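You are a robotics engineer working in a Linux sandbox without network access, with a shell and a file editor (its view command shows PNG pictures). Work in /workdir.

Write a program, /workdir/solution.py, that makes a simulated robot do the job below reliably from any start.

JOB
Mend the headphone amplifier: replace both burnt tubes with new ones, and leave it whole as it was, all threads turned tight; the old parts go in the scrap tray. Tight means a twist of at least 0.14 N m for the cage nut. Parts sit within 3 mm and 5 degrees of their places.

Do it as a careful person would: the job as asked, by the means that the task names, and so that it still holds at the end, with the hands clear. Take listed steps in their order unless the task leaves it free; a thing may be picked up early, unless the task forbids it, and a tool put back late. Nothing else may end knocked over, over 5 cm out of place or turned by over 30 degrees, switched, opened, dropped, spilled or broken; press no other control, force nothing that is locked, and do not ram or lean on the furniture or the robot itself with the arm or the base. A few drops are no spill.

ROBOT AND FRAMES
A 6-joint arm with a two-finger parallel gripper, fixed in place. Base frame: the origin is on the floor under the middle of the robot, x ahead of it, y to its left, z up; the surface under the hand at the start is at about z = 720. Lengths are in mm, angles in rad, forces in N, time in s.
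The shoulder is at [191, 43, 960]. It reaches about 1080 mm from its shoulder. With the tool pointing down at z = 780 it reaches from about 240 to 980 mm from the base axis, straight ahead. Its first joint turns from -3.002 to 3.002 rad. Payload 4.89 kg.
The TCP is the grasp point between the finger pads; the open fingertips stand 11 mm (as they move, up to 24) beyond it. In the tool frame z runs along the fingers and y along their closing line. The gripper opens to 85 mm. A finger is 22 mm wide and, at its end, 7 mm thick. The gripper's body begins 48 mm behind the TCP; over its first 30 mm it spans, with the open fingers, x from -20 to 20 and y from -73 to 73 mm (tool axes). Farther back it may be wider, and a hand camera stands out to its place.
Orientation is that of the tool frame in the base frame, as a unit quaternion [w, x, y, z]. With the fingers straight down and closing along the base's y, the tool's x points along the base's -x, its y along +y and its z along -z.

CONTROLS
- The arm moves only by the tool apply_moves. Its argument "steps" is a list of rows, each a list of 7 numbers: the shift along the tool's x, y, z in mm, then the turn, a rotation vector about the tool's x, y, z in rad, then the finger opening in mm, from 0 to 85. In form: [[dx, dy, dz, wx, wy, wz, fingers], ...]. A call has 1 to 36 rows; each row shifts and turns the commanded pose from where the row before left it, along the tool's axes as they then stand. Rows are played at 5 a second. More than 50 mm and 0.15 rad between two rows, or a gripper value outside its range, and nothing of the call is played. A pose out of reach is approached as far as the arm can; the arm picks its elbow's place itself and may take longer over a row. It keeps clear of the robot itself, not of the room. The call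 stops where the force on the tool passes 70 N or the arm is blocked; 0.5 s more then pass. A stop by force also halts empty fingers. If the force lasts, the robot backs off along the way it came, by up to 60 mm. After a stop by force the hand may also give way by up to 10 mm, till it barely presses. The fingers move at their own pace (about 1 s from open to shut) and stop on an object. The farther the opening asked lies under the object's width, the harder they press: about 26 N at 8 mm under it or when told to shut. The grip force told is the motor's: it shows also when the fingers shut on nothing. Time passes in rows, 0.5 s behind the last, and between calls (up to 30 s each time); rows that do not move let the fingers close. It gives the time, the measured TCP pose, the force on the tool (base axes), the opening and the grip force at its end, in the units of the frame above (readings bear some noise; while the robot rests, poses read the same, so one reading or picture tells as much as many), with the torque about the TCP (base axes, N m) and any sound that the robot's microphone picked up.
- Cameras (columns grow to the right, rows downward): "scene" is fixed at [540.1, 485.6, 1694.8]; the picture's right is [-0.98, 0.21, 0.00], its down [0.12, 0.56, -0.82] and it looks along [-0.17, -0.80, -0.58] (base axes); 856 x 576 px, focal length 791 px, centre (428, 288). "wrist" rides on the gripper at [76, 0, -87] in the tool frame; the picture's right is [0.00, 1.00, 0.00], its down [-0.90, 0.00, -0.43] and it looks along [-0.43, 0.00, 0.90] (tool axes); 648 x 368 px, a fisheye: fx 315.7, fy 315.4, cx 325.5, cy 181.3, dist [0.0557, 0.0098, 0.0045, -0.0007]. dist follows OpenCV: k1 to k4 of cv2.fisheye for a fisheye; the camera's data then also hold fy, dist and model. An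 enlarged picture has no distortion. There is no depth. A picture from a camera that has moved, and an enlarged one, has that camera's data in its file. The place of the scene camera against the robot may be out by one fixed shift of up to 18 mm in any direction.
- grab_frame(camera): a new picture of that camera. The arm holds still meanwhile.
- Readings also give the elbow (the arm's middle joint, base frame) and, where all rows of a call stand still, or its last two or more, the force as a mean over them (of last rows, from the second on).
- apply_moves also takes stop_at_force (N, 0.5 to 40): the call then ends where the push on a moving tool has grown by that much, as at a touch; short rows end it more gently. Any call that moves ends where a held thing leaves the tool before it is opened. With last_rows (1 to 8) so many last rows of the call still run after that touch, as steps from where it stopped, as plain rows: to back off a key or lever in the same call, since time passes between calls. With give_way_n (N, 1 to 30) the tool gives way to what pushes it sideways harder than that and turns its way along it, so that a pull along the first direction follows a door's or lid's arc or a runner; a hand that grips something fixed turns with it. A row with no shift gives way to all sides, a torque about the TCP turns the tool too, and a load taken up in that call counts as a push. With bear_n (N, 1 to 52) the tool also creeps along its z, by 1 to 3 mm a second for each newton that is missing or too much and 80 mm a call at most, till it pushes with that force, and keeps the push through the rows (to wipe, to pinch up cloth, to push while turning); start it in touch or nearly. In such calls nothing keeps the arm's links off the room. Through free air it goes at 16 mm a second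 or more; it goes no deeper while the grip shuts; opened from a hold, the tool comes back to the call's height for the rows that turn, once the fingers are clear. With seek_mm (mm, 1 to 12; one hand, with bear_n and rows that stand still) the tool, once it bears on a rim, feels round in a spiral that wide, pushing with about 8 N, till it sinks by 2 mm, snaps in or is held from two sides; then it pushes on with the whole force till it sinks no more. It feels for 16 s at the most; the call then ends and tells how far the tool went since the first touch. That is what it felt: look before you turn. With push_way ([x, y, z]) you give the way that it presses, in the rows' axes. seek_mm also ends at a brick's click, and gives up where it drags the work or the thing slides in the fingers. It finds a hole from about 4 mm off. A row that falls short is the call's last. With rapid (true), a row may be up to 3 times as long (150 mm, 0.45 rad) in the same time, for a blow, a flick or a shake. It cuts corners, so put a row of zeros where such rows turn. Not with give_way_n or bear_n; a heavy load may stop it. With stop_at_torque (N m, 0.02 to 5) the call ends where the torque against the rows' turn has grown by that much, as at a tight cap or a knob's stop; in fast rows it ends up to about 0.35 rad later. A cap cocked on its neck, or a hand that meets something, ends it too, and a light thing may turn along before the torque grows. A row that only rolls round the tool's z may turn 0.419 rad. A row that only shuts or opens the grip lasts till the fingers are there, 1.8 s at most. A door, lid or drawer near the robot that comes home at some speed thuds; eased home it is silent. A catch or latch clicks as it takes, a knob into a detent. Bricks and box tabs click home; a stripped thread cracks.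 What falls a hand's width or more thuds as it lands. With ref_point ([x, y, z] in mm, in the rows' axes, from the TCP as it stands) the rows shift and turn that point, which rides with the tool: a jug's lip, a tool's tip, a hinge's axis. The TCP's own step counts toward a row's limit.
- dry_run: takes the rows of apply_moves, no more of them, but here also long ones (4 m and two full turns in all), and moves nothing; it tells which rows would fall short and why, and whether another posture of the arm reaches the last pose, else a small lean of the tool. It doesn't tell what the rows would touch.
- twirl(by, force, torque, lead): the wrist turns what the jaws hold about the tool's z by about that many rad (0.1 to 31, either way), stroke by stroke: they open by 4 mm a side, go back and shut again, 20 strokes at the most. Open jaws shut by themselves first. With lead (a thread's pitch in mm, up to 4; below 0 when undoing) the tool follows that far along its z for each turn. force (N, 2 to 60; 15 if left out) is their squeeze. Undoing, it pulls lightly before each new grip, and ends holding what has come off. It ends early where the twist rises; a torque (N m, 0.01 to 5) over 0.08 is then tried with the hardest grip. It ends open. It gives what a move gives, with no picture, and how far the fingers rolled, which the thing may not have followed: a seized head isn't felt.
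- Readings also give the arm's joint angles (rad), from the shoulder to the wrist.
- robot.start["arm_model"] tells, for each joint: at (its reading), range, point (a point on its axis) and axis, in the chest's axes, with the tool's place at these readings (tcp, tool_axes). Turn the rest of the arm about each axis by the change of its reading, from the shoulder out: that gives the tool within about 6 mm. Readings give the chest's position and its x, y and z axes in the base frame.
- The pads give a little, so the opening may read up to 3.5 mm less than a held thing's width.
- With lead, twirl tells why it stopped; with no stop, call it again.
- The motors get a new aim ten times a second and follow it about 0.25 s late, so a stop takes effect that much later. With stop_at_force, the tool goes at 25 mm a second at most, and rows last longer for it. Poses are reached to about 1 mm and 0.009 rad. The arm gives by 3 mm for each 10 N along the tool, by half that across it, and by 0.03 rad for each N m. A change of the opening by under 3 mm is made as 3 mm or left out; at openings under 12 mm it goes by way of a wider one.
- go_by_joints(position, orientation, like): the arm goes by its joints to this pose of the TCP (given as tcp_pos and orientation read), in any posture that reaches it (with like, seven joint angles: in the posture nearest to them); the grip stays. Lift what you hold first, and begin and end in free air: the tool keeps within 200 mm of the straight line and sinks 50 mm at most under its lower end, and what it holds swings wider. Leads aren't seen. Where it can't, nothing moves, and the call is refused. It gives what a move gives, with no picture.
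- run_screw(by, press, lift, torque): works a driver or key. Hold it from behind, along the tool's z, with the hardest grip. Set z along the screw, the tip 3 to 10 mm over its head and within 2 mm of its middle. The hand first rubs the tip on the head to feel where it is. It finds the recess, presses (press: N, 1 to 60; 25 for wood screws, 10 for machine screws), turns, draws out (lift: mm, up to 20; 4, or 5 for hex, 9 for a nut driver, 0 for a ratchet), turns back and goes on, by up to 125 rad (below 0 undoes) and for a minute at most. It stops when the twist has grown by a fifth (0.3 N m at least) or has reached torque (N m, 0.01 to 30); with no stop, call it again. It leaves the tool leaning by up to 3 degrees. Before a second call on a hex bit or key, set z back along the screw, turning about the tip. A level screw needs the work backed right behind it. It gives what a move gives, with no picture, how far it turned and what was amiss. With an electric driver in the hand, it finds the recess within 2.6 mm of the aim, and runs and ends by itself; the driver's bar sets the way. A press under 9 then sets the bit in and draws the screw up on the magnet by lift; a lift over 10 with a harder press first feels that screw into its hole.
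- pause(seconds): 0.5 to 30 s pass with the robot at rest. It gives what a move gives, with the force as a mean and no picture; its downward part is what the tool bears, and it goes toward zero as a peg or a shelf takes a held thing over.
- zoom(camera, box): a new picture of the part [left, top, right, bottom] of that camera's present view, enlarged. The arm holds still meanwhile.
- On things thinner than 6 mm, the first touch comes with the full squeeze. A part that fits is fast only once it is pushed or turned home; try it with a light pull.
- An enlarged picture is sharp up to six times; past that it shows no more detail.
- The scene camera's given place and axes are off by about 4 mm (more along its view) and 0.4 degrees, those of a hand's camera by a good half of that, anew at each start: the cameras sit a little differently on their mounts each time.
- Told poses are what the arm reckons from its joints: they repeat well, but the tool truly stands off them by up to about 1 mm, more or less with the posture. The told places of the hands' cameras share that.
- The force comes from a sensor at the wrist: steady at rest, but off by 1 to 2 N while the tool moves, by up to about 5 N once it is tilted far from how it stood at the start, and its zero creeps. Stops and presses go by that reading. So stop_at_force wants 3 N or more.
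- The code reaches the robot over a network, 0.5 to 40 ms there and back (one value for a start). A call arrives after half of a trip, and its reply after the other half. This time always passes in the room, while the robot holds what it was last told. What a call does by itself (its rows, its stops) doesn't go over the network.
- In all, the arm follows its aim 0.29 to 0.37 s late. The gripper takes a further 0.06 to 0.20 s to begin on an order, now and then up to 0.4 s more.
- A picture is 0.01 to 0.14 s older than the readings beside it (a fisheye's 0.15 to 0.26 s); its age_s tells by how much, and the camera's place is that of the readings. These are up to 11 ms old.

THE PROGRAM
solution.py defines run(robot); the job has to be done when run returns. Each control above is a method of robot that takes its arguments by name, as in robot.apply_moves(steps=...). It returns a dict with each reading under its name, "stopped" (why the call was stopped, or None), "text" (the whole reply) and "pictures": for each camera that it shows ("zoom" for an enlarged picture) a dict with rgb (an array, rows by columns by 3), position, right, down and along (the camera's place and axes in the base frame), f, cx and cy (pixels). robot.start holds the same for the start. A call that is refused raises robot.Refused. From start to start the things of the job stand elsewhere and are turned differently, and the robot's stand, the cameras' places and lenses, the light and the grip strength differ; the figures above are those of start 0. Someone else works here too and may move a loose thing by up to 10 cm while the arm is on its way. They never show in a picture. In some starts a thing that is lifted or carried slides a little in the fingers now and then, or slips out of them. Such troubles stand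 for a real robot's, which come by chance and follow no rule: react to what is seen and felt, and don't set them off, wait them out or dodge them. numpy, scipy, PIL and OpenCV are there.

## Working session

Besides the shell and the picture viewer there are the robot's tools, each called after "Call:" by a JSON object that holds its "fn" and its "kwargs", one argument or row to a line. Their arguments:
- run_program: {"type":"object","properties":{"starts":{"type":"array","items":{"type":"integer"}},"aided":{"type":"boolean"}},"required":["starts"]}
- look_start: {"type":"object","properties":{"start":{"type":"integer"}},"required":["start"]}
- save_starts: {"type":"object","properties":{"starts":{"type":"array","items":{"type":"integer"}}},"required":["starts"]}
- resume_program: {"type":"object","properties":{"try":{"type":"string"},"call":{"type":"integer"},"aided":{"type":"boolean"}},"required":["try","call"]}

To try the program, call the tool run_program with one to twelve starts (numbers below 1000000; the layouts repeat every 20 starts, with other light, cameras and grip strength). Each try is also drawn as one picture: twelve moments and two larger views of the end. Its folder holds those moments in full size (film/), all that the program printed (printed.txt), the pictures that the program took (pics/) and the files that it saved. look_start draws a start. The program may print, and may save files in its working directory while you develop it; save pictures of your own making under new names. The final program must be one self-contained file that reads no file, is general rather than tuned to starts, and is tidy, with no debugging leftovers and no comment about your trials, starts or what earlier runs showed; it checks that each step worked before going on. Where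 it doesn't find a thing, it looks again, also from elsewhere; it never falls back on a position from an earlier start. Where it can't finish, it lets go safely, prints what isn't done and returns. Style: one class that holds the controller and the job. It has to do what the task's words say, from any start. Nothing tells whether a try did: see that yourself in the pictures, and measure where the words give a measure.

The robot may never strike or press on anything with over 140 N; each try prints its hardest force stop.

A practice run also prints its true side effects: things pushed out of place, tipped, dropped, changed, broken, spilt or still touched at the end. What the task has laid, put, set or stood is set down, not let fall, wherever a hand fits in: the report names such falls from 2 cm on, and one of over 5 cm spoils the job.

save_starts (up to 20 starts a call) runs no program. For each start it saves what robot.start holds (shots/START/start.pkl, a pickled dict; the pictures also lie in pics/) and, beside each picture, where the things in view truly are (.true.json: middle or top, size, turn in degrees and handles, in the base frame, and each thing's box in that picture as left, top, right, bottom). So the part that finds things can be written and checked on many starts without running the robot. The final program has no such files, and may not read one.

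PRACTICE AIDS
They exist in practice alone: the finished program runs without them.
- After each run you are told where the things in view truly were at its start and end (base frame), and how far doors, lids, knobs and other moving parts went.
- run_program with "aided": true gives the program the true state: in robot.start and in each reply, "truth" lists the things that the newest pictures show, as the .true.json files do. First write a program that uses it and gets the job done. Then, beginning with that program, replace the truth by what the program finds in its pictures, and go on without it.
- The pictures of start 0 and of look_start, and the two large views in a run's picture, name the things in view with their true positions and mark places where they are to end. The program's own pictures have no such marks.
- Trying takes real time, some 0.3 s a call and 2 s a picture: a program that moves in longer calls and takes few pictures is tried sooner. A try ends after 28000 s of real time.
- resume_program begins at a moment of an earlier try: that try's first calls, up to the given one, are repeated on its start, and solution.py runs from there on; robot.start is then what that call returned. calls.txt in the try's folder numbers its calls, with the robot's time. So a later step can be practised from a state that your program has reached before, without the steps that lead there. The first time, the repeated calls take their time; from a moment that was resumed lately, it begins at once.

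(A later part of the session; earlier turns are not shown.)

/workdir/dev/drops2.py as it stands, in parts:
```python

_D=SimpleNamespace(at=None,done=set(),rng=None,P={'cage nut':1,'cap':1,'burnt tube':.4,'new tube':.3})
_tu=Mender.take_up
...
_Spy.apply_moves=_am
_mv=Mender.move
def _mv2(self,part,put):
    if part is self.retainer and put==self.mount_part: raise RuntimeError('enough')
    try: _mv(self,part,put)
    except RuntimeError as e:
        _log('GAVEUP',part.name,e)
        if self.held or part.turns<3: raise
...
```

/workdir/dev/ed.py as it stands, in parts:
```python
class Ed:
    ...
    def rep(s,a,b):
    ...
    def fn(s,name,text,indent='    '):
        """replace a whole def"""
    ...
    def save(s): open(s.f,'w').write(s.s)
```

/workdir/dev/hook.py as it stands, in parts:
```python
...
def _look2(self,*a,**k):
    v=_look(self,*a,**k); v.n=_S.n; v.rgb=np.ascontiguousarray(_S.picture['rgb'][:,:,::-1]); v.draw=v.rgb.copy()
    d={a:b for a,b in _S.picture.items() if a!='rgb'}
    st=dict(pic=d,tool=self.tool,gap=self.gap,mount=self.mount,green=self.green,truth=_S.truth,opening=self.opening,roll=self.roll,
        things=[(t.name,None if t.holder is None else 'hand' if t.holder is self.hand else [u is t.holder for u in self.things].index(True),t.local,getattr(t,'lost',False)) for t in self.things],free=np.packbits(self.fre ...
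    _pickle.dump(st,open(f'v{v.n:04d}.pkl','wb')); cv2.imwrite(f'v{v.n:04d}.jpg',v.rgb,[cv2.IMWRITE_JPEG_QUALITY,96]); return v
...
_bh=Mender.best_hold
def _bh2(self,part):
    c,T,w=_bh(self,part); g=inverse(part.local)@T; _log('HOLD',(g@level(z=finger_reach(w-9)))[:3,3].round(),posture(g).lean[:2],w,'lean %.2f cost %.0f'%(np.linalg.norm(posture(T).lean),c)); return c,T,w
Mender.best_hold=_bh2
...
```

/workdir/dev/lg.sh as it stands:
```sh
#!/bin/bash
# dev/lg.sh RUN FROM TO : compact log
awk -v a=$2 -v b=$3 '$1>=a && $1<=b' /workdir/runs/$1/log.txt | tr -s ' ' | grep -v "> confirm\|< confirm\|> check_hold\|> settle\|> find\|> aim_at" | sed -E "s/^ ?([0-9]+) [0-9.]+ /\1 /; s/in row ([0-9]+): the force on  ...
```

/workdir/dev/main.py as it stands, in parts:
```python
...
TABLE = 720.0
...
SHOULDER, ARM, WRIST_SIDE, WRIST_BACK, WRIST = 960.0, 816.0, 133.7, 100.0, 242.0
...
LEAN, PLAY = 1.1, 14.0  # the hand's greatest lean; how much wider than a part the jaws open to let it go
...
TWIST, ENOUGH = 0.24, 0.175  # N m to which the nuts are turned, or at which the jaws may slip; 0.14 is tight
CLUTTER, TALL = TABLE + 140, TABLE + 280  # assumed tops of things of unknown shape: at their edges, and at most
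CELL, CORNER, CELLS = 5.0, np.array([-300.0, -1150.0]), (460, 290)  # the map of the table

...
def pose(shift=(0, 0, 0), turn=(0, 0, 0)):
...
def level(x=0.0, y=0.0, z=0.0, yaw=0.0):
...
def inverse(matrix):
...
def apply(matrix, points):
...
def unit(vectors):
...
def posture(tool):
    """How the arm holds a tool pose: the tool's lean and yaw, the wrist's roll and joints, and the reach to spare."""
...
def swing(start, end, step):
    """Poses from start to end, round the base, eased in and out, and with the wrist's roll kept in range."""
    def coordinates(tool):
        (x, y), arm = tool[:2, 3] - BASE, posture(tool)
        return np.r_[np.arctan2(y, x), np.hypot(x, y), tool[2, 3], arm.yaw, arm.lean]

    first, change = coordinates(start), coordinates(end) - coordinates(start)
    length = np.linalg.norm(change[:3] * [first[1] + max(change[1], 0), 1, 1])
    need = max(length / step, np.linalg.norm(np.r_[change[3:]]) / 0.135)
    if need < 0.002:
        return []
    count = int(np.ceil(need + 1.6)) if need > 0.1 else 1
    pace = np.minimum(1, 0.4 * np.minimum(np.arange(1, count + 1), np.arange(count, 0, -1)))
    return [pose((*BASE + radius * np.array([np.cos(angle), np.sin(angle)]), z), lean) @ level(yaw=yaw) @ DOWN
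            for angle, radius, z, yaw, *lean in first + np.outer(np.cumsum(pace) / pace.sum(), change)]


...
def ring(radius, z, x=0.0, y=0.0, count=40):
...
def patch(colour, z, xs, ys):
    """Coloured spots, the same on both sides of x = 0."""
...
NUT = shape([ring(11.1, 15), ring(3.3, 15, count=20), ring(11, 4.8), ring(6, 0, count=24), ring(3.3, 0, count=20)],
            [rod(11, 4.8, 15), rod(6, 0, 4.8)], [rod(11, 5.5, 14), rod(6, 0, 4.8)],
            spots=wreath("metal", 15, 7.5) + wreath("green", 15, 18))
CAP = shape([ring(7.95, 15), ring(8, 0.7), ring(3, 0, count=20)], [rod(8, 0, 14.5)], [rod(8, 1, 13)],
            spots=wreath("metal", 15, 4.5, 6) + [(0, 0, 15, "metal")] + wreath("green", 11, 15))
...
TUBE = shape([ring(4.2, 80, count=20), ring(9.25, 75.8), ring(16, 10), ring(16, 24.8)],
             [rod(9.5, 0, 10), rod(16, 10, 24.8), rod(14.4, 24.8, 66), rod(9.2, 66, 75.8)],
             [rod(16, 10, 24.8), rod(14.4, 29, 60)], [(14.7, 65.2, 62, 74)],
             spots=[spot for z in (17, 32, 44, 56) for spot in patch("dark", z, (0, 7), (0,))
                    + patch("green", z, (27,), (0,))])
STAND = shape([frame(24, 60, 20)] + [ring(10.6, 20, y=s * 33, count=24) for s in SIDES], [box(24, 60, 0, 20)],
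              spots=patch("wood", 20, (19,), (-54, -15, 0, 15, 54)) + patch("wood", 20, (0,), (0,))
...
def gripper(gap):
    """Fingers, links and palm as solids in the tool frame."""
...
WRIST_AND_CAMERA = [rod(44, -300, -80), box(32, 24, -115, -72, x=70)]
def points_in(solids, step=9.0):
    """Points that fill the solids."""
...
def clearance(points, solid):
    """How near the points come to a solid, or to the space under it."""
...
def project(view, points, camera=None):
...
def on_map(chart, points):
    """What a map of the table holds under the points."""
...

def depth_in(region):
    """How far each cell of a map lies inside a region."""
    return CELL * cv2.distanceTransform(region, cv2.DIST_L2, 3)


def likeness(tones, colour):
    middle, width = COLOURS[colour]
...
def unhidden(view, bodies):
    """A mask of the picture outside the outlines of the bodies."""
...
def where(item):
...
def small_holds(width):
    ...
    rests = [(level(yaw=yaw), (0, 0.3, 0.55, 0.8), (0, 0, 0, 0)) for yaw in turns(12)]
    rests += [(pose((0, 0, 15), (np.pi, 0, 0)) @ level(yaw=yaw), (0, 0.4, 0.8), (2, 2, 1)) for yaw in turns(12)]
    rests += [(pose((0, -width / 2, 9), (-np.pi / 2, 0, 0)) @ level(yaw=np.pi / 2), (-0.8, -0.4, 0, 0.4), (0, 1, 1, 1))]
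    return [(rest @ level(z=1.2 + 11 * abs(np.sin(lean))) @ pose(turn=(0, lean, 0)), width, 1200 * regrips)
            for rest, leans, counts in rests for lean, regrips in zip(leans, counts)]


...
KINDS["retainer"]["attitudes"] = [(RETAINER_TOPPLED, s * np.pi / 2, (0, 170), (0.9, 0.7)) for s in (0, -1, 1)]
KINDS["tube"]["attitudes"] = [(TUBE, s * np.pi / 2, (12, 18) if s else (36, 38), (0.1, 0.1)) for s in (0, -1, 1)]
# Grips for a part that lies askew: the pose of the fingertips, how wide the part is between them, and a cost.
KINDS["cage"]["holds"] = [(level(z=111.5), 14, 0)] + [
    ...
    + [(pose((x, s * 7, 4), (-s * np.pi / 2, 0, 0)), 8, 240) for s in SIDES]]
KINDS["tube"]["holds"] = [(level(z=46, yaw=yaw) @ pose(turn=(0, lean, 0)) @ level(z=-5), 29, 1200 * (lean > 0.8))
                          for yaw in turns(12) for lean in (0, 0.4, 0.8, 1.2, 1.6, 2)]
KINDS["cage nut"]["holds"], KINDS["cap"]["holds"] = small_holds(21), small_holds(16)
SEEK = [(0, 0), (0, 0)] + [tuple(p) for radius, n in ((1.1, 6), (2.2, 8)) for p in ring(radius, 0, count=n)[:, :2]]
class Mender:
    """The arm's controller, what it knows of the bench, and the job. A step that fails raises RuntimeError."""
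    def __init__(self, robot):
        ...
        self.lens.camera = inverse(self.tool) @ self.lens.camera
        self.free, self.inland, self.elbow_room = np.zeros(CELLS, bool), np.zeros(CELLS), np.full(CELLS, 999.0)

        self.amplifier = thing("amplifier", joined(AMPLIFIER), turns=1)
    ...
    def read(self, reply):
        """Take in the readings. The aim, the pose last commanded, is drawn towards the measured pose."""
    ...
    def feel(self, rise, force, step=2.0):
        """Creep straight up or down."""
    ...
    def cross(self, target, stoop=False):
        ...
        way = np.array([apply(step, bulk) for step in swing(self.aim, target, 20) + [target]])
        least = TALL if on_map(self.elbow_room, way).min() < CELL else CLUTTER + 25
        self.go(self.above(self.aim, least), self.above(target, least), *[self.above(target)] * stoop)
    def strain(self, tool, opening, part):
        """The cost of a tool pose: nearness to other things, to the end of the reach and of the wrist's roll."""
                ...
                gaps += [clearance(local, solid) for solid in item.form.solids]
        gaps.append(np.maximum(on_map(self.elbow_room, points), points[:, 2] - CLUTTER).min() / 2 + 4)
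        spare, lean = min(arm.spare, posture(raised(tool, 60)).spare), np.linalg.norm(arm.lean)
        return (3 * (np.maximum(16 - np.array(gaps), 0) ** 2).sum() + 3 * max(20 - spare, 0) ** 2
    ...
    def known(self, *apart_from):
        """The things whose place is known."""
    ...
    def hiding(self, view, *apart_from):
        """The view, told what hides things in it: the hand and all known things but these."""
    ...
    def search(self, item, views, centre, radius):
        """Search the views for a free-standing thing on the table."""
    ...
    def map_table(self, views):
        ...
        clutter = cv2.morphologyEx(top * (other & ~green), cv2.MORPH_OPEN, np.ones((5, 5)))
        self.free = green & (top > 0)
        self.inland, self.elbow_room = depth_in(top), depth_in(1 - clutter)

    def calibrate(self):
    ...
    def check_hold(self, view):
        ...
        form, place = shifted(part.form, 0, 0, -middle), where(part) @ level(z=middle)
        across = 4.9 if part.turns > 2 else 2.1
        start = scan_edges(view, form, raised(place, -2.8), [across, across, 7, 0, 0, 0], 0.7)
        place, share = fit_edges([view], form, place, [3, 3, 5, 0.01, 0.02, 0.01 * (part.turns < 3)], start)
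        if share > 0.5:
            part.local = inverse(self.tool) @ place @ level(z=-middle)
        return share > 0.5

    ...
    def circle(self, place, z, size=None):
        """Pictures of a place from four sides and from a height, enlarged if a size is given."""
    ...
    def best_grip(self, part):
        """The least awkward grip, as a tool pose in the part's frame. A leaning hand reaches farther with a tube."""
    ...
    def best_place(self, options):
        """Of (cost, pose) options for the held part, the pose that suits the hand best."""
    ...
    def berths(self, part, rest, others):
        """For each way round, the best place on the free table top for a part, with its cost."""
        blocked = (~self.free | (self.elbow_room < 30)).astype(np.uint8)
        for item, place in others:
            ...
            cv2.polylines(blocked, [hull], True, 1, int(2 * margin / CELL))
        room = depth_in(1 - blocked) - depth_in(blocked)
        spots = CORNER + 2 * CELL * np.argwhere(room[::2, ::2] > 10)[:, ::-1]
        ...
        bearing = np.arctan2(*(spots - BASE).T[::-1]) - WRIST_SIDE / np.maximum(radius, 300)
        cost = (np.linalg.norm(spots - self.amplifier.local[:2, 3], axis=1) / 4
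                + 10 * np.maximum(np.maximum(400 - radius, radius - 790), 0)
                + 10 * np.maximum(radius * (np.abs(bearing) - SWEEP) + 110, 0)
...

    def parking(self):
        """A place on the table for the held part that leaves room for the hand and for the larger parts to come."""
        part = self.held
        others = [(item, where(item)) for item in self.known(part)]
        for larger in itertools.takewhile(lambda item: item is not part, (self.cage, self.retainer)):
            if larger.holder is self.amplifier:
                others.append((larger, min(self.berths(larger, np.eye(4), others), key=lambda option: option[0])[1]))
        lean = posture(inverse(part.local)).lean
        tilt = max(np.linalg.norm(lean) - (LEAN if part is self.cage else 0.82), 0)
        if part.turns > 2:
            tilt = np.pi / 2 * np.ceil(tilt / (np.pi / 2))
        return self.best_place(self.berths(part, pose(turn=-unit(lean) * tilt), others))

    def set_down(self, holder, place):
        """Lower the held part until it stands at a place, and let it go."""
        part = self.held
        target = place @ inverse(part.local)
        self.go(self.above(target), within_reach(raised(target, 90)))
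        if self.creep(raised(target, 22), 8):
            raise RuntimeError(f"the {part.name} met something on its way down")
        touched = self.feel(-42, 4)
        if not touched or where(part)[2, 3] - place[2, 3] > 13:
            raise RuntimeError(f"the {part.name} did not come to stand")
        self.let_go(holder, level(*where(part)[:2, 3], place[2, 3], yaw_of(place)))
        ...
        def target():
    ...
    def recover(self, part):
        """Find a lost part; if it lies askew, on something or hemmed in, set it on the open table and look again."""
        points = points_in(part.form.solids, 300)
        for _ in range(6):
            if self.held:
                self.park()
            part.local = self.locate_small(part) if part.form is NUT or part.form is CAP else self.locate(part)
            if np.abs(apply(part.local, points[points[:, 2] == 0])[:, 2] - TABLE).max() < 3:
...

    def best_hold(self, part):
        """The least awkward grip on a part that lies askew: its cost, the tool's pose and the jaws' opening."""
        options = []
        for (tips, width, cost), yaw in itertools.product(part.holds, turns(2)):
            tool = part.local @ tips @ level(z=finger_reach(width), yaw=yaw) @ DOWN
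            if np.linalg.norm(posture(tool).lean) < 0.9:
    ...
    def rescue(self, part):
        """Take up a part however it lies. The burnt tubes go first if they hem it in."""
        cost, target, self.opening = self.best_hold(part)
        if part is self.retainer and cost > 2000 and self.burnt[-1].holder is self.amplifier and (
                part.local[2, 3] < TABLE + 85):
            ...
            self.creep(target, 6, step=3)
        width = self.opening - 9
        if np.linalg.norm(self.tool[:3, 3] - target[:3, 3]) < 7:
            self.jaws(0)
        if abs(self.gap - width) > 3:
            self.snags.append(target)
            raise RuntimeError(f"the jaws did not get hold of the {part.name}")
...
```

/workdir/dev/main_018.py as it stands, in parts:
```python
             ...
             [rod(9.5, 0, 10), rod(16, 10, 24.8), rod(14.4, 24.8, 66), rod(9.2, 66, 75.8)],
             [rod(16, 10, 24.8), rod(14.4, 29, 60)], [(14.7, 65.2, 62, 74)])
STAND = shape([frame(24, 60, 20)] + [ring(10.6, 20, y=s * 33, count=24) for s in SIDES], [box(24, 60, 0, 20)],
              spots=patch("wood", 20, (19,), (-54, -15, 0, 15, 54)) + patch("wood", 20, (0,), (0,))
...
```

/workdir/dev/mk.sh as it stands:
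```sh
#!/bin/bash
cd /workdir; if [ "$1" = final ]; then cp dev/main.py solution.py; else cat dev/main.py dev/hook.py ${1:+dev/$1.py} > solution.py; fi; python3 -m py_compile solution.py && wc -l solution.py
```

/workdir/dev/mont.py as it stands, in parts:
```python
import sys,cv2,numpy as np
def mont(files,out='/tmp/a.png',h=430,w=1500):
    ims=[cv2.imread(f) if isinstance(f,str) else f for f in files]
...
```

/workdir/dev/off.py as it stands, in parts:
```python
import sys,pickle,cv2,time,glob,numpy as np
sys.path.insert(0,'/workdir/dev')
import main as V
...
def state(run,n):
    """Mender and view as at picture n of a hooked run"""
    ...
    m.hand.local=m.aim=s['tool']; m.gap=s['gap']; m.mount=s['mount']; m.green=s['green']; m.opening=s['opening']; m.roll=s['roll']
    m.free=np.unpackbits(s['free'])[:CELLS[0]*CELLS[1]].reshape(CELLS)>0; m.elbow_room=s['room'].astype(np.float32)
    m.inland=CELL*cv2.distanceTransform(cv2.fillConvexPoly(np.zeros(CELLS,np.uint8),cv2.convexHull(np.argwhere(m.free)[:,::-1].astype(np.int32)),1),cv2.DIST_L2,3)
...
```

```bash
cd /workdir; cat > /tmp/e43.py <<'E'
import sys; sys.path.insert(0,'/workdir/dev')
from ed import Ed
e=Ed()
# tubes are not recovered
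e.rep('''[(14.7, 65.2, 62, 74)],
             spots=[spot for z in (17, 32, 44, 56) for spot in patch("dark", z, (0, 7), (0,))
                    + patch("green", z, (27,), (0,))])
''','''[(14.7, 65.2, 62, 74)])
''')
e.rep('''KINDS["tube"]["attitudes"] = [(TUBE, s * np.pi / 2, (12, 18) if s else (36, 38), (0.1, 0.1)) for s in (0, -1, 1)]
''','')
e.rep('''KINDS["tube"]["holds"] = [(level(z=46, yaw=yaw) @ pose(turn=(0, lean, 0)) @ level(z=-5), 29, 1200 * (lean > 0.8))
                          for yaw in turns(12) for lean in (0, 0.4, 0.8, 1.2, 1.6, 2)]
''','')
e.rep('''        points = points_in(part.form.solids, 300)
        for _ in range(6):''','''        if part.form is TUBE:
            raise RuntimeError(f"the {part.name} has fallen")
        points = points_in(part.form.solids, 300)
        for _ in range(6):''')
e.rep('part.form is NUT or part.form is CAP','part.turns > 2')
e.rep('''pose((0, -width / 2, 9), (''','''pose((0, -width / 2, 11.5), (''')
e.rep('''    return [(rest @ level(z=1.2 + 11 * abs(np.sin(lean))) @ pose(turn=(0, lean, 0)), width, 1200 * regrips)
''','''    return [(rest @ pose((-4 * np.sin(lean), 0, 1 + 11 * abs(np.sin(lean))), (0, lean, 0)), width, 1200 * regrips)
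''')
e.rep('''            if share > 0.5:
                return place
''','''            if share > 0.42:
                return place
''')
e.rep('np.linalg.norm(np.r_[change[3:]]) / 0.135','(abs(change[3]) + np.linalg.norm(change[4:])) / 0.135')
# maps
e.fn('depth_in','''
def depth_in(region):
    """How far each cell of a map lies inside a region; below zero outside it."""
    inside, outside = (cv2.distanceTransform(np.uint8(side), cv2.DIST_L2, 3) for side in (region > 0, region == 0))
    return CELL * (np.minimum(inside, 200) - np.minimum(outside, 200))
''',indent='')
e.rep('''        self.free, self.inland, self.elbow_room = np.zeros(CELLS, bool), np.zeros(CELLS), np.full(CELLS, 999.0)
''','''        self.free, self.inland = np.zeros(CELLS, bool), np.zeros(CELLS)
        self.off_clutter = self.off_tall = np.full(CELLS, 999.0)
''')
e.rep('''        self.free = green & (top > 0)
        self.inland, self.elbow_room = depth_in(top), depth_in(1 - clutter)
''','''        outlines = cv2.findContours(clutter, cv2.RETR_EXTERNAL, cv2.CHAIN_APPROX_SIMPLE)[0]
        large = [one for one in outlines if CELL * max(cv2.minAreaRect(one)[1]) > LARGE]
        tall = cv2.drawContours(np.zeros(CELLS, np.uint8), large, -1, 1, cv2.FILLED)
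        self.free, self.inland = green & (top > 0), depth_in(top)
        self.off_clutter, self.off_tall = -depth_in(clutter), -depth_in(tall)
''')
e.rep('''CLUTTER, TALL = TABLE + 140, TABLE + 280  # assumed tops of things of unknown shape: at their edges, and at most
''','''CLUTTER, TALL, LARGE = TABLE + 140, TABLE + 280, 330.0  # assumed tops of unknown things: TALL if longer than LARGE
''')
e.rep("on_map(self.elbow_room, way)","on_map(self.off_clutter, way)")
e.rep('''        gaps.append(np.maximum(on_map(self.elbow_room, points), points[:, 2] - CLUTTER).min() / 2 + 4)
''','''        gaps += [np.maximum(on_map(chart, points), points[:, 2] - top).min() / 2 + 4
                 for chart, top in ((self.off_clutter, CLUTTER), (self.off_tall - 25, TALL))]
''')
e.rep('''        blocked = (~self.free | (self.elbow_room < 30)).astype(np.uint8)''','''        blocked = (~self.free | (self.off_clutter < 30)).astype(np.uint8)''')
e.rep("room = depth_in(1 - blocked) - depth_in(blocked)","room = -depth_in(blocked)")
e.rep('''        cost = (np.linalg.norm(spots - self.amplifier.local[:2, 3], axis=1) / 4
''','''        wrists = spots - WRIST_BACK * np.c_[np.cos(bearing), np.sin(bearing)] + WRIST_SIDE * np.c_[
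            np.sin(bearing), -np.cos(bearing)]
        cost = (np.linalg.norm(spots - self.amplifier.local[:2, 3], axis=1) / 4
                + sum(0.5 * np.maximum(100 - on_map(self.off_tall, points), 0) ** 2 for points in (spots, wrists))
''')
e.fn('parking','''
    def parking(self):
        """A place on the table for the held part that leaves room for the hand and for the larger parts to come."""
        part = self.held
        others = [(item, where(item)) for item in self.known(part)]
        for larger in itertools.takewhile(lambda item: item is not part, (self.cage, self.retainer)):
            if larger.holder is self.amplifier:
                others.append((larger, min(self.berths(larger, np.eye(4), others), key=lambda option: option[0])[1]))
        rest = self.rest_for(part)
        options = self.berths(part, rest, others)
        if part.turns > 2 and rest[2, 2] < 0.5:
            options = [(cost + self.best_hold(part, place)[0], place) for cost, place in options]
        return self.best_place(options)

    def rest_for(self, part):
        """The attitude nearest to upright in which the hand can set the held part down."""
        tool = inverse(part.local)
        if part.turns > 2:
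            rests = [pose(turn=unit(tool[:3, 1] * [1, 1, 0]) * quarters * np.pi / 2) for quarters in (0, 1, -1, 2)]
            return next((rest for rest in rests if (rest @ tool)[2, 2] < -np.cos(0.85)), rests[0])
        lean = posture(tool).lean
        return pose(turn=-unit(lean) * max(np.linalg.norm(lean) - (LEAN if part is self.cage else 0.8), 0))
''')
e.rep('''    def best_hold(self, part):
        """The least awkward grip on a part that lies askew: its cost, the tool's pose and the jaws' opening."""''','''    def best_hold(self, part, place):
        """The least awkward grip on a part that lies askew: its cost, the tool's pose and the jaws' opening."""''')
e.rep("tool = part.local @ tips @","tool = place @ tips @")
e.rep("self.best_hold(part)\n","self.best_hold(part, part.local)\n")
e.rep('''        width = self.opening - 9
        if np.linalg.norm(self.tool[:3, 3] - target[:3, 3]) < 7:
''','''        width = self.opening - 9
        if np.linalg.norm(self.tool[:3, 3] - target[:3, 3]) < 7:
            if part.turns > 2:
                self.feel(-4, 3, step=0.8)
''')
e.save()
s=open('/workdir/dev/hook.py').read()
s=s.replace("room=np.minimum(self.elbow_room,255).astype(np.uint8)","room=np.clip(self.off_clutter,0,255).astype(np.uint8)")
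s=s.replace("def _bh2(self,part):\n    c,T,w=_bh(self,part); g=","def _bh2(self,part,place):\n    c,T,w=_bh(self,part,place)\n    if self.held: return c,T,w\n    g=")
open('/workdir/dev/hook.py','w').write(s)
s=open('/workdir/dev/off.py').read()
s=s.replace("m.elbow_room=s['room'].astype(np.float32)","m.elbow_room=s['room'].astype(np.float32); cl=np.uint8(s['room']==0); m.off_clutter=-depth_in(cl); m.off_tall=-depth_in(cv2.drawContours(np.zeros(CELLS,np.uint8),[o for o in cv2.findContours(cl,cv2.RETR_EXTERNAL,cv2.CHAIN_APPROX_SIMPLE)[0] if CELL*max(cv2.minAreaRect(o)[1])>LARGE],-1,1,cv2.FILLED))")
open('/workdir/dev/off.py','w').write(s)
E
python3 /tmp/e43.py; grep -n "elbow_room" dev/main.py
cat > /tmp/t38.py <<'E'
import sys,re; sys.path.insert(0,'/workdir/dev')
from off import *
seen=set()
def gaps(m,tool,op,part):
    arm=posture(tool); pts=np.vstack([apply(tool,points_in(gripper(op)+WRIST_AND_CAMERA)),*(j+ring(45,-45,count=6)[:,:3] for j in arm.joints)])
    g=min(min(clearance(apply(inverse(where(i)),pts),s) for s in i.form.solids) for i in m.known(part))
    return g,np.maximum(on_map(m.off_clutter,pts),pts[:,2]-CLUTTER).min(),np.maximum(on_map(m.off_tall,pts),pts[:,2]-TALL).min()
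for f in sorted(glob.glob('/workdir/runs/0[012][01789]_*/log.txt'))[::-1]:
    run=f.split('/')[-2]; lay=int(run.split('start')[1])%20
    if lay in seen or run[:3] in('018','019') and 0: continue
    seen.add(lay); L=open(f).read(); n=int(re.search(r'fit v(\d+)',L[L.index('> pick'):]).group(1))
    m,v=state(run,n); cl=np.uint8(m.off_clutter<=0)
    sizes=sorted(int(CELL*max(cv2.minAreaRect(o)[1])) for o in cv2.findContours(cl,cv2.RETR_EXTERNAL,cv2.CHAIN_APPROX_SIMPLE)[0])[-3:]
    out=[]
    for part in [*m.nuts,m.cage,*m.caps,m.retainer]:
        g=m.best_grip(part); m.roll=posture(where(part)@g).roll; part.holder,part.local,m.held,m.gap=m.hand,inverse(g),part,part.width
        P=m.parking(); part.holder,part.local,m.held=None,P,None; T=P@g
        out.append('%.0f:%.0f/%.0f/%.0f'%(m.strain(T,part.opening,part),*np.minimum(gaps(m,T,part.opening,part),99)))
    for t in m.new[:1]:
        T=where(t)@m.best_grip(t); out.append('T%.0f/%.0f/%.0f'%tuple(np.minimum(gaps(m,T,t.opening,t),99)))
    print(lay,sizes,' '.join(out))
E
time python3 /tmp/t38.py
```

```text
19 [253, 255, 425] 50:23/48/48 51:81/25/99 3:80/64/99 56:14/99/99 51:15/99/99 144:17/75/99 T18/29/62
15 [250, 258, 491] 41:36/99/99 41:46/99/99 2:99/60/99 46:86/93/99 55:16/99/99 132:29/89/99 T18/32/78
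14 [250, 261, 456] 41:36/99/99 46:32/99/99 2:98/87/99 47:75/47/99 49:15/99/99 147:23/85/99 T18/24/55
13 [250, 254, 425] 49:31/44/99 51:25/27/99 0:57/80/80 46:28/60/60 70:16/23/99 143:33/99/99 T18/32/60
12 [250, 258, 442] 48:46/30/99 43:31/23/99 10:99/99/99 47:19/43/99 72:96/21/99 142:55/46/46 T18/34/89
0 [245, 258, 442] 49:44/29/99 51:25/55/55 0:63/66/66 74:27/24/99 59:21/33/99 143:47/99/99 T18/27/80
11 [257, 265, 455] 42:34/99/99 47:29/99/99 1:99/99/99 54:39/33/99 77:17/99/99 133:27/24/99 T18/44/86
10 [250, 261, 420] 42:39/99/99 42:99/47/99 11:68/78/99 45:32/86/99 53:27/83/99 133:28/99/99 T18/43/61
9 [255, 265, 430] 41:34/83/99 41:37/83/99 4:60/99/99 51:17/83/99 51:16/55/99 134:66/24/57 T18/29/76
8 [256, 260, 421] 56:20/82/99 50:24/24/99 13:84/99/99 56:17/43/99 48:25/24/99 216:42/38/38 T23/46/47
7 [150, 258, 420] 42:31/99/99 48:31/66/66 12:92/99/99 46:16/99/99 46:21/99/99 130:72/25/99 T31/25/94
6 [250, 253, 420] 45:28/29/99 47:44/32/99 2:60/76/76 50:19/63/99 50:19/99/99 129:36/33/99 T18/35/75
5 [250, 261, 487] 41:22/73/73 42:46/99/99 2:86/99/99 58:23/99/99 46:31/38/99 127:22/33/99 T18/23/99
4 [243, 244, 474] 41:99/99/99 42:20/39/99 10:79/99/99 77:16/18/99 51:99/24/99 136:56/46/46 T18/41/62
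3 [239, 257, 420] 44:20/48/48 41:28/83/99 8:93/68/99 143:11/76/99 532:5/43/43 228:73/38/38 T29/27/48
2 [251, 261, 460] 50:20/99/99 47:24/99/99 0:99/99/99 47:19/99/99 68:14/99/99 135:62/48/99 T18/32/53
1 [250, 254, 441] 68:33/19/99 73:36/21/99 5:92/99/99 184:14/12/99 96:15/16/99 129:63/30/48 T19/18/72
17 [250, 261, 429] 48:58/21/99 59:27/23/99 13:85/99/99 153:12/18/99 54:39/53/99 176:25/41/41 T18/34/73
real	0m28.774s
user	0m28.825s
sys	0m0.120s
```

```bash
cd /workdir; cat > /tmp/t39.py <<'E'
import sys,re; sys.path.insert(0,'/workdir/dev')
from off import *
ims=[]
for run in ('017_start43','017_start41','010_start37'):
    L=open(f'/workdir/runs/{run}/log.txt').read(); n=int(re.search(r'fit v(\d+)',L[L.index('> pick'):]).group(1)); m,v=state(run,n)
    k=4; im=np.zeros((*CELLS,3),np.uint8); im[m.free]=(60,120,60); im[m.off_clutter<0]=(0,200,200); im[m.off_tall<0]=(200,200,200); im=cv2.resize(im,None,fx=k,fy=k,interpolation=0)
    px=lambda p:tuple(np.round((np.asarray(p)[:2]-CORNER)/CELL*k).astype(int))
    for j,part in enumerate([*m.nuts,m.cage,*m.caps,m.retainer]):
        g=m.best_grip(part); m.roll=posture(where(part)@g).roll; part.holder,part.local,m.held,m.gap=m.hand,inverse(g),part,part.width
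        P=m.parking(); part.holder,part.local,m.held=None,P,None; cv2.putText(im,str(j),px(P[:3,3]+[14,0,0]),0,.7,(0,0,255),2)
    for i in m.known():
        cv2.polylines(im,[cv2.convexHull(np.array([px(p) for p in apply(where(i),points_in(i.form.solids,100))]))],True,(255,255,255),2)
    x,y=px(m.amplifier.local[:3,3]); ims.append(cv2.resize(cv2.getRectSubPix(im,(900,900),(float(x),float(y))),(430,430),interpolation=cv2.INTER_AREA))
cv2.imwrite('/tmp/a.png',np.hstack(ims))
E
python3 /tmp/t39.py
```

```text
(no output)
```

View /tmp/a.png

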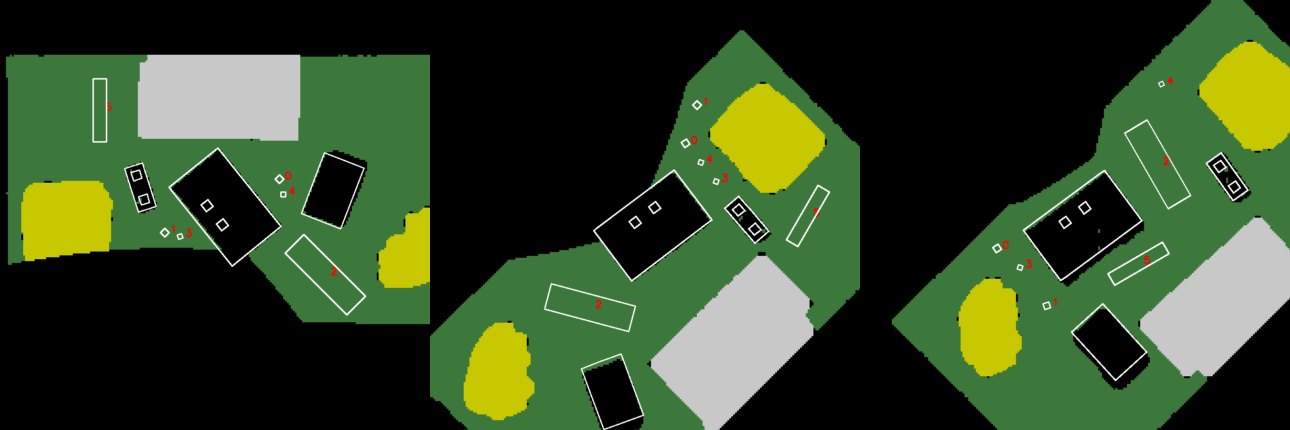

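```bash
cd /workdir; cat > /tmp/e44.py <<'E'
import sys; sys.path.insert(0,'/workdir/dev')
from ed import Ed
e=Ed()
e.rep('''            options.append((total.min(), level(*spots[total.argmin()], TABLE, yaw) @ rest))
''','''            for _ in range(3):
                best = spots[total.argmin()]
                options.append((total.min(), level(*best, TABLE, yaw) @ rest))
                total += 1e4 * (np.linalg.norm(spots - best, axis=1) < 90)
''')
e.rep("For each way round, the best place on the free table top for a part, with its cost.","For each way round, the best few places on the free table top for a part, with their costs.")
e.rep("for cost, place in options]\n        return self.best_place(options)","for cost, place in options[::2]]\n        return self.best_place(options)")
e.save()
E
python3 /tmp/e44.py; time python3 /tmp/t38.py | awk '{$2=$3=$4="";print}' | grep -E "^(3|1|17|8|4|12) "; cat > /tmp/t40.py <<'E'
import sys,re; sys.path.insert(0,'/workdir/dev')
from off import *
m,v=state('019_start13',79); part=m.nuts[0]; m.roll=0
for name,R,z in (('lying',pose(turn=(np.pi/2,0,0)),11),('down',pose(turn=(np.pi,0,0)),15)):
  for yaw in (0,1.5,3,4.5):
    P=level(566,-205,TABLE+z,yaw)@R; out=[]
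    for k in range(4):
        m.held=None; part.holder=None; part.local=P; part.lost=True
        c,T,w=m.best_hold(part,P); part.holder,part.local,m.held,m.gap=m.hand,inverse(T)@P,part,21
        t=time.time(); P=m.parking(); T2=P@inverse(part.local)
        out.append('%.0f lean %.2f->%.2f up %.0f (%.0fs)'%(c,np.linalg.norm(posture(T).lean),np.linalg.norm(posture(T2).lean),P[2,2],time.time()-t))
        if P[2,2]>.9: break
        P=level(*P[:2,3],TABLE+(11 if P[2,2]>-.5 else 15),np.arctan2(P[0,2],-P[1,2]))@pose(turn=(np.pi/2 if P[2,2]>-.5 else np.pi,0,0))
    print(name,' | '.join(out))
E
python3 /tmp/t40.py
```

```text
12    43:99/43/99 43:46/30/99 10:99/99/99 47:25/33/99 72:96/21/99 142:55/46/46 T18/34/89
8    46:24/24/99 46:30/68/99 13:84/99/99 58:31/27/99 65:17/24/99 216:42/38/38 T23/46/47
4    41:99/99/99 42:20/39/99 10:79/99/99 45:99/26/99 48:28/27/99 136:56/46/46 T18/41/62
3    44:20/48/48 41:28/83/99 8:93/68/99 143:11/76/99 115:27/14/99 228:73/38/38 T29/27/48
1    68:33/19/99 73:36/21/99 5:92/99/99 45:58/33/99 65:20/24/99 129:63/30/48 T19/18/72
17    48:58/21/99 59:27/23/99 13:85/99/99 49:34/29/99 46:99/24/99 176:25/41/41 T18/34/73
lying 1267 lean 0.00->0.00 up 0 (4s) | 553 lean 0.80->0.77 up 1 (0s)
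lying 1258 lean 0.00->0.00 up 0 (4s) | 553 lean 0.80->0.77 up 1 (0s)
lying 791 lean 0.80->0.77 up 1 (0s)
lying 542 lean 0.80->0.77 up 1 (0s)
down 1744 lean 0.80->0.77 up 0 (2s) | 553 lean 0.80->0.77 up 1 (0s)
down 1744 lean 0.80->0.77 up 0 (2s) | 533 lean 0.80->0.77 up 1 (0s)
down 1744 lean 0.80->0.77 up 0 (2s) | 533 lean 0.80->0.77 up 1 (0s)
down 1745 lean 0.80->0.77 up 0 (3s) | 533 lean 0.80->0.77 up 1 (0s)
real	0m40.644s
user	0m40.712s
sys	0m0.118s
```

```bash
cd /workdir; python3 - <<'E'
s=open('dev/drops2.py').read()
s=s.replace(",'burnt tube':.4,'new tube':.3","").replace("    if part is self.retainer and put==self.mount_part: raise RuntimeError('enough')\n","")
s=s[:s.index('_mv=Mender.move')]
open('dev/drops2.py','w').write(s)
E
cat > dev/rec.sh <<'E'
#!/bin/bash
for d in /workdir/runs/$1*; do echo "== $(basename $d)"; grep -E "LOCATED|MISHAP|GAVEUP|RESTING|HOLD |REFUSED|MOVED|TIGHT|Traceback" $d/log.txt | python3 -c "
import sys,re
o=[]
for l in sys.stdin:
    w=l.split(); n=w[0]
    if 'RESTING' in l: o.append('s'+w[4])
    elif 'LOCATED' in l:
        ax=float(re.findall(r'-?[\d.]+',l.split('axis')[1])[2]); t=re.findall(r'\(\[.*?\], \S+ (\d+)\)',l); o.append('%s:%s/%s'%(n,'U' if ax>.9 else 'D' if ax<-.9 else 'L',','.join(t)))
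    elif 'HOLD' in l: o.append('h(%s,%s)'%(w[-3],w[-1]))
    elif 'slipped' in l: o.append('\n  '+n+' '+' '.join(w[4:6]))
    elif 'TIGHT' in l: o.append('T'+w[-1])
    else: o.append('['+n+' '+' '.join(w[2:]).replace('MISHAP ','')[:60]+']')
print(' '.join(o)[:${2:-900}])"; done
E
chmod +x dev/rec.sh; dev/mk.sh drops2
```

```text
1581 solution.py
```

Call:
{"fn": "run_program", "kwargs": {
  "starts": [16,18,13,14,3,1],
  "aided": true
}}

```text
start 16: the program ran to its end; ended at 1455 s after 728 calls; force stops 0; side effects: none; picture: runs/020_start16/film.png
truly, at the start (base frame, mm): headphone amplifier middle [776.0, -4.0, 802.0], turned -127.0 degrees; tube retainer middle [749.0, 16.0, 848.0], turned -127.0 degrees; tube cage middle [749.0, 16.0, 833.0], turned -127.0 degrees; new tube middle [823.0, -265.0, 770.0], turned -87.0 degrees; new tube middle [889.0, -261.0, 770.0], turned -87.0 degrees; cage nut middle [809.0, 95.0, 885.0], turned -127.0 degrees; cage nut middle [689.0, -62.0, 885.0], turned -127.0 degrees; burnt tube middle [769.0, 42.0, 807.0], turned -127.0 degrees; burnt tube middle [730.0, -9.0, 807.0], turned -127.0 degrees; scrap tray top [875.0, 325.0, 724.0], turned -116.0 degrees
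truly, at the end (base frame, mm): headphone amplifier middle [776.0, -4.0, 802.0], turned -127.0 degrees; tube cage middle [749.0, 16.0, 833.0], turned -128.0 degrees; new tube middle [730.0, -9.0, 807.0], turned -22.0 degrees; cage nut middle [809.0, 95.0, 885.0], turned 62.0 degrees; cage nut middle [689.0, -62.0, 885.0], turned 86.0 degrees; burnt tube middle [841.0, 339.0, 764.0], turned -115.0 degrees; burnt tube middle [898.0, 291.0, 764.0], turned -175.0 degrees; scrap tray top [875.0, 325.0, 724.0], turned -116.0 degrees; tube stand middle [856.0, -263.0, 730.0], turned -87.0 degrees; amplifier leaflet middle [1064.0, -4.0, 853.0], turned -92.0 degrees

start 18: the program ran to its end; ended at 262 s after 127 calls; force stops 0; side effects: none; picture: runs/020_start18/film.png
truly, at the start (base frame, mm): headphone amplifier middle [542.0, -376.0, 802.0], turned 164.0 degrees; tube retainer middle [551.0, -343.0, 848.0], turned 164.0 degrees; tube cage middle [551.0, -343.0, 833.0], turned 164.0 degrees; new tube middle [386.0, -623.0, 770.0], turned -139.0 degrees; new tube middle [429.0, -673.0, 770.0], turned -139.0 degrees; retainer cap middle [618.0, -362.0, 860.0], turned 164.0 degrees; retainer cap middle [484.0, -324.0, 860.0], turned 164.0 degrees; cage nut middle [646.0, -370.0, 885.0], turned 164.0 degrees; cage nut middle [456.0, -316.0, 885.0], turned 164.0 degrees; burnt tube middle [582.0, -352.0, 807.0], turned 164.0 degrees; burnt tube middle [520.0, -334.0, 807.0], turned 164.0 degrees; scrap tray top [769.0, -205.0, 724.0], turned -119.0 degrees; folded tour t-shirt middle [205.0, -687.0, 772.0], turned -135.0 degrees
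truly, at the end (base frame, mm): headphone amplifier middle [542.0, -376.0, 802.0], turned 164.0 degrees; tube retainer middle [551.0, -343.0, 848.0], turned 164.0 degrees; tube cage middle [551.0, -343.0, 833.0], turned 164.0 degrees; new tube middle [386.0, -623.0, 770.0], turned -139.0 degrees; new tube middle [429.0, -673.0, 770.0], turned -139.0 degrees; retainer cap middle [618.0, -362.0, 860.0], turned 164.0 degrees; retainer cap middle [484.0, -324.0, 860.0], turned 164.0 degrees; cage nut middle [266.0, -454.0, 730.0], turned -135.0 degrees; cage nut middle [456.0, -316.0, 885.0], turned 164.0 degrees; burnt tube middle [582.0, -352.0, 807.0], turned 164.0 degrees; burnt tube middle [520.0, -334.0, 807.0], turned 164.0 degrees; folded tour t-shirt middle [205.0, -687.0, 772.0], turned -135.0 degrees; folded tour t-shirt middle [203.0, -683.0, 751.0], turned -134.0 degrees; folded tour t-shirt middle [199.0, -688.0, 730.0], turned -136.0 degrees; tube stand middle [408.0, -648.0, 730.0], turned -139.0 degrees
Stopped: a pose was out of reach. Not done: take off a cage nut, take off a cage nut, take off the cage, take off a cap, take off a cap, take off the retainer, scrap a burnt tube, scrap a burnt tube, fit a new tube, fit a new tube, refit the retainer, refit a cap, refit a cap, refit the cage, tighten a cage nut, tighten a cage nut.
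The hand could not be cleared: a pose was out of reach.

start 13: the program ran to its end; ended at 1275 s after 662 calls; force stops 0; side effects: none; picture: runs/020_start13/film.png
truly, at the start (base frame, mm): headphone amplifier middle [459.0, -408.0, 802.0], turned -168.0 degrees; tube retainer middle [452.0, -375.0, 848.0], turned -168.0 degrees; tube cage middle [452.0, -375.0, 833.0], turned -168.0 degrees; new tube middle [344.0, -721.0, 770.0], turned -128.0 degrees; new tube middle [396.0, -761.0, 770.0], turned -128.0 degrees; cage nut middle [548.0, -353.0, 885.0], turned -168.0 degrees; cage nut middle [355.0, -396.0, 885.0], turned -168.0 degrees; burnt tube middle [483.0, -368.0, 807.0], turned -168.0 degrees; burnt tube middle [420.0, -382.0, 807.0], turned -168.0 degrees; scrap tray top [773.0, -327.0, 724.0], turned -134.0 degrees; folded tour t-shirt middle [170.0, -793.0, 772.0], turned -135.0 degrees; folded tour t-shirt middle [168.0, -789.0, 751.0], turned -134.0 degrees
truly, at the end (base frame, mm): headphone amplifier middle [459.0, -408.0, 802.0], turned -168.0 degrees; tube retainer middle [451.0, -375.0, 848.0], turned -167.0 degrees; tube cage middle [451.0, -375.0, 833.0], turned -167.0 degrees; new tube middle [483.0, -368.0, 807.0], turned -122.0 degrees; new tube middle [420.0, -382.0, 807.0], turned -62.0 degrees; cage nut middle [548.0, -353.0, 885.0], turned -118.0 degrees; cage nut middle [355.0, -396.0, 885.0], turned 74.0 degrees; burnt tube middle [747.0, -304.0, 764.0], turned -134.0 degrees; burnt tube middle [796.0, -352.0, 764.0], turned 168.0 degrees; scrap tray top [773.0, -327.0, 724.0], turned -134.0 degrees

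start 14: the program ran to its end; ended at 1285 s after 658 calls; force stops 0; side effects: none; picture: runs/020_start14/film.png
truly, at the start (base frame, mm): headphone amplifier middle [509.0, 474.0, 802.0], turned -74.0 degrees; tube retainer middle [477.0, 464.0, 848.0], turned -74.0 degrees; tube cage middle [477.0, 464.0, 833.0], turned -74.0 degrees; new tube middle [691.0, 310.0, 770.0], turned -47.0 degrees; new tube middle [740.0, 355.0, 770.0], turned -47.0 degrees; cage nut middle [449.0, 559.0, 885.0], turned -74.0 degrees; cage nut middle [504.0, 369.0, 885.0], turned -74.0 degrees; burnt tube middle [468.0, 495.0, 807.0], turned -74.0 degrees; burnt tube middle [486.0, 433.0, 807.0], turned -74.0 degrees; scrap tray top [299.0, 734.0, 724.0], turned -73.0 degrees
truly, at the end (base frame, mm): headphone amplifier middle [509.0, 473.0, 802.0], turned -74.0 degrees; tube retainer middle [477.0, 464.0, 848.0], turned -74.0 degrees; tube cage middle [477.0, 464.0, 833.0], turned -74.0 degrees; new tube middle [468.0, 495.0, 807.0], turned -119.0 degrees; new tube middle [486.0, 433.0, 807.0], turned 4.0 degrees; cage nut middle [449.0, 559.0, 885.0], turned -160.0 degrees; cage nut middle [504.0, 369.0, 885.0], turned 40.0 degrees; burnt tube middle [265.0, 721.0, 764.0], turned -43.0 degrees; burnt tube middle [331.0, 743.0, 764.0], turned -13.0 degrees; scrap tray top [299.0, 734.0, 724.0], turned -73.0 degrees; tube stand middle [715.0, 333.0, 730.0], turned -47.0 degrees; amplifier leaflet middle [691.0, 654.0, 853.0], turned -45.0 degrees; folded tour t-shirt middle [758.0, 134.0, 772.0], turned -45.0 degrees

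start 3: the program ran to its end; ended at 1032 s after 473 calls; force stops 0; side effects: none; picture: runs/020_start3/film.png
truly, at the start (base frame, mm): headphone amplifier middle [315.0, -528.0, 802.0], turned -129.0 degrees; tube retainer middle [289.0, -507.0, 848.0], turned -129.0 degrees; tube cage middle [289.0, -507.0, 833.0], turned -129.0 degrees; new tube middle [102.0, -548.0, 770.0], turned 162.0 degrees; new tube middle [81.0, -611.0, 770.0], turned 162.0 degrees; cage nut middle [351.0, -430.0, 885.0], turned -129.0 degrees; cage nut middle [227.0, -584.0, 885.0], turned -129.0 degrees; burnt tube middle [309.0, -482.0, 807.0], turned -129.0 degrees; burnt tube middle [269.0, -532.0, 807.0], turned -129.0 degrees; scrap tray top [597.0, -574.0, 724.0], turned -159.0 degrees
truly, at the end (base frame, mm): headphone amplifier middle [315.0, -528.0, 802.0], turned -129.0 degrees; tube retainer middle [289.0, -507.0, 848.0], turned -129.0 degrees; tube cage middle [290.0, -508.0, 833.0], turned -129.0 degrees; new tube middle [102.0, -548.0, 770.0], turned 162.0 degrees; new tube middle [81.0, -611.0, 770.0], turned 162.0 degrees; retainer cap middle [333.0, -452.0, 860.0], turned -129.0 degrees; cage nut middle [459.0, -600.0, 727.0], turned 52.0 degrees; cage nut middle [23.0, -515.0, 727.0], turned 111.0 degrees; burnt tube middle [309.0, -482.0, 807.0], turned -129.0 degrees; burnt tube middle [269.0, -532.0, 807.0], turned -129.0 degrees; scrap tray top [597.0, -574.0, 724.0], turned -159.0 degrees; amplifier leaflet middle [296.0, -804.0, 853.0], turned -179.0 degrees
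Stopped: the cage nut was not found on the table. Not done: take off a cage nut, take off the cage, take off a cap, take off a cap, take off the retainer, scrap a burnt tube, scrap a burnt tube, fit a new tube, fit a new tube, refit the retainer, refit a cap, refit a cap, refit the cage, tighten a cage nut, tighten a cage nut.

start 1: the program ran to its end; ended at 1172 s after 616 calls; force stops 0; side effects: none; picture: runs/020_start1/film.png
truly, at the start (base frame, mm): headphone amplifier middle [393.0, 425.0, 802.0], turned -37.0 degrees; tube retainer middle [373.0, 398.0, 848.0], turned -37.0 degrees; tube cage middle [373.0, 398.0, 833.0], turned -37.0 degrees; new tube middle [622.0, 384.0, 770.0], turned -41.0 degrees; new tube middle [665.0, 434.0, 770.0], turned -41.0 degrees; cage nut middle [294.0, 458.0, 885.0], turned -37.0 degrees; cage nut middle [452.0, 338.0, 885.0], turned -37.0 degrees; burnt tube middle [347.0, 418.0, 807.0], turned -37.0 degrees; burnt tube middle [398.0, 379.0, 807.0], turned -37.0 degrees; scrap tray top [294.0, 865.0, 724.0], turned -20.0 degrees
truly, at the end (base frame, mm): headphone amplifier middle [393.0, 425.0, 802.0], turned -37.0 degrees; tube cage middle [373.0, 398.0, 833.0], turned -37.0 degrees; new tube middle [347.0, 417.0, 807.0], turned -82.0 degrees; new tube middle [398.0, 379.0, 807.0], turned -104.0 degrees; cage nut middle [294.0, 458.0, 885.0], turned 143.0 degrees; cage nut middle [452.0, 338.0, 885.0], turned -5.0 degrees; burnt tube middle [283.0, 830.0, 764.0], turned -80.0 degrees; burnt tube middle [286.0, 899.0, 764.0], turned 41.0 degrees; scrap tray top [294.0, 865.0, 724.0], turned -20.0 degrees; tube stand middle [644.0, 408.0, 730.0], turned -41.0 degrees; folded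 tour t-shirt middle [687.0, 205.0, 772.0], turned -45.0 degrees; folded tour t-shirt middle [683.0, 203.0, 751.0], turned -44.0 degrees; folded tour t-shirt middle [688.0, 199.0, 730.0], turned -46.0 degrees
```

```bash
cd /workdir; dev/rec.sh 020
```

```text
== 020_start1

  63 cage nut s0.86 81:U/0 
  149 cage nut s0.80 167:U/0 
  210 cap slipped s0.87 228:U/0 
  253 cap slipped s0.79 271:U/0 h(0.30,371) s0.87 301:U/0,0 T0.21 T0.29
== 020_start13

  61 cage nut s0.61 79:L/90 h(0.80,599) s0.84 109:U/0 
  177 cage nut s0.87 195:U/0 
  241 cap slipped s0.85 259:U/0 
  288 cap slipped s0.90 306:D/180 h(0.80,1843) s0.48 336:L/87 h(0.80,637) s0.87 366:U/0 T0.29 T0.3
== 020_start14

  61 cage nut s0.69 79:L/90 h(0.00,2071) s0.60 109:L/90 h(0.80,534) s0.87 139:U/0 
  202 cage nut s0.86 220:U/0 h(0.80,1128) s0.88 250:U/0 
  293 cap slipped s0.90 311:U/0 
  336 cap slipped s0.86 354:U/0 T0.24 T0.29
== 020_start16

  71 cage nut s0.88 89:U/0 
  159 cage nut s0.84 177:U/0 
  220 cap slipped s0.91 238:D/180 h(0.80,2679) s0.48 268:L/87 h(0.80,586) s0.89 298:D/180 h(0.80,1762) s0.48 328:L/87 h(0.00,1387) s0.50 358:L/87 h(0.80,581) s0.84 388:U/0 
  417 cap slipped s0.94 435:U/0 T0.31 T0.27
== 020_start18

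  63 cage nut s0.67 81:L/90 h(0.00,1287) s0.64 111:L/90 h(0.80,565) [113 a pose was out of reach] [115 a pose was out of reach] [117 a pose was out of reach] [119 a pose was out of reach] [121 a pose was out of reach] [123 a pose was out of reach] [125 a pose was out of reach] [127 a pose was out of reach]
== 020_start3

  65 cage nut s0.90 83:U/0 h(0.55,4661) s0.86 113:U/0 
  176 cage nut s0.20 s0.22 s0.25 s0.22 [218 the cage nut was not found on the table] s0.21 s0.27 s0.23 s0.21 [260 the cage nut was not found on the table] s0.23 s0.21 s0.22 s0.26 [302 the cage nut was not found on the table] s0.20 s0.22 s0.22 s0.23 [344 the cage nut was not found on the table] s0.25 s0.22 s0.21 s0.20 [386 the cage nut was not found on the table] s0.19 s0.21 s0.21 s0.22 [428 the cage nut was not found on the table] s0.19 s0.21 s0.22 s0.19 [470 the cage nut was not found on the table]
```

```bash
cd /workdir; dev/lg.sh 020_start18 110 115 24 | grep -v " T \|fit"; grep REACH runs/020_start18/log.txt | head -2 | cut -c1-400; cat > /tmp/t41.py <<'E'
import sys,re; sys.path.insert(0,'/workdir/dev')
from off import *
pics=[p for p in sorted(int(p[-8:-4]) for p in glob.glob('/workdir/runs/020_start3/v*.pkl')) if p>176][:4]; ims=[]; vs=[]
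for n in pics:
    m,v=state('020_start3',n); m.hiding(v); vs.append(v); q=project(v,np.array([23,-515,730.])); im=np.ascontiguousarray(v.rgb[:,:,::-1]); im[unhidden(v,v.bodies)==0]//=2
    cv2.circle(im,tuple(q.astype(int)),14,(0,0,255)); ims.append(cv2.resize(im,None,fx=.8,fy=.8))
print(m.nuts[1].local[:3,3])
cv2.imwrite('/tmp/a.png',np.vstack([np.hstack(ims[:2]),np.hstack(ims[2:])]))
E
python3 /tmp/t41.py
```

```text
110 . 19 [228.2,-500.3,1042.6] F [-0.3,0.4,0.0] Tz 0.0 g 34.4 
111 RESTING share 0.64 [ 270.44 -459.9 731. ] [-0.74 0.67 0. ]
111 LOCATED cage nut [ 264.89 -454.84 731. ] (270.4 -459.9 731.0 y-129.1 t90.0) amp [245.24 186.1 11. ] ([266.0,-454.0,730.0],-135
111 > rescue cage nut
111 HOLD [ 0. -2. 9.] [-0.77 -0. ] 30 lean 0.80 cost 565
112 . 22 [241.6,-397.5,1042.8] F [0.4,0.5,-0.9] Tz -0.06 g 30.4 
113 . 9 [241.0,-396.8,815.5] F [0.4,1.0,-0.7] Tz -0.08 g 30.4 
113 REACH [('out of reach,approached as far as the arm can',"row 7 (row 7: the arm would meet the robot's body; short by 18.0 mm a
113 MISHAP a pose was out of reach
113 > draw_back
114 . 1 [241.1,-396.7,815.5] F [0.2,1.1,-0.7] Tz -0.07 g 42.4 
 113  248.6   REACH [('out of reach, approached as far as the arm can', "row 7 (row 7: the arm would meet the robot's body; short by 18.0 mm and 0.0 rad)")] [-1.89, 0.454, 0.0, 2.742, 3.54, 0.833, -1.082]
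 115  251.1  REACH [('out of reach, approached as far as the arm can', "row 4 (row 4: the arm would meet the robot's body; short by 3.0 mm and 0.0 rad)")] [-1.887, 0.405, 0.0, 2.775, 3.526, 0.834, -1.075]
[ 148.89 -470.01  916.6 ]
```

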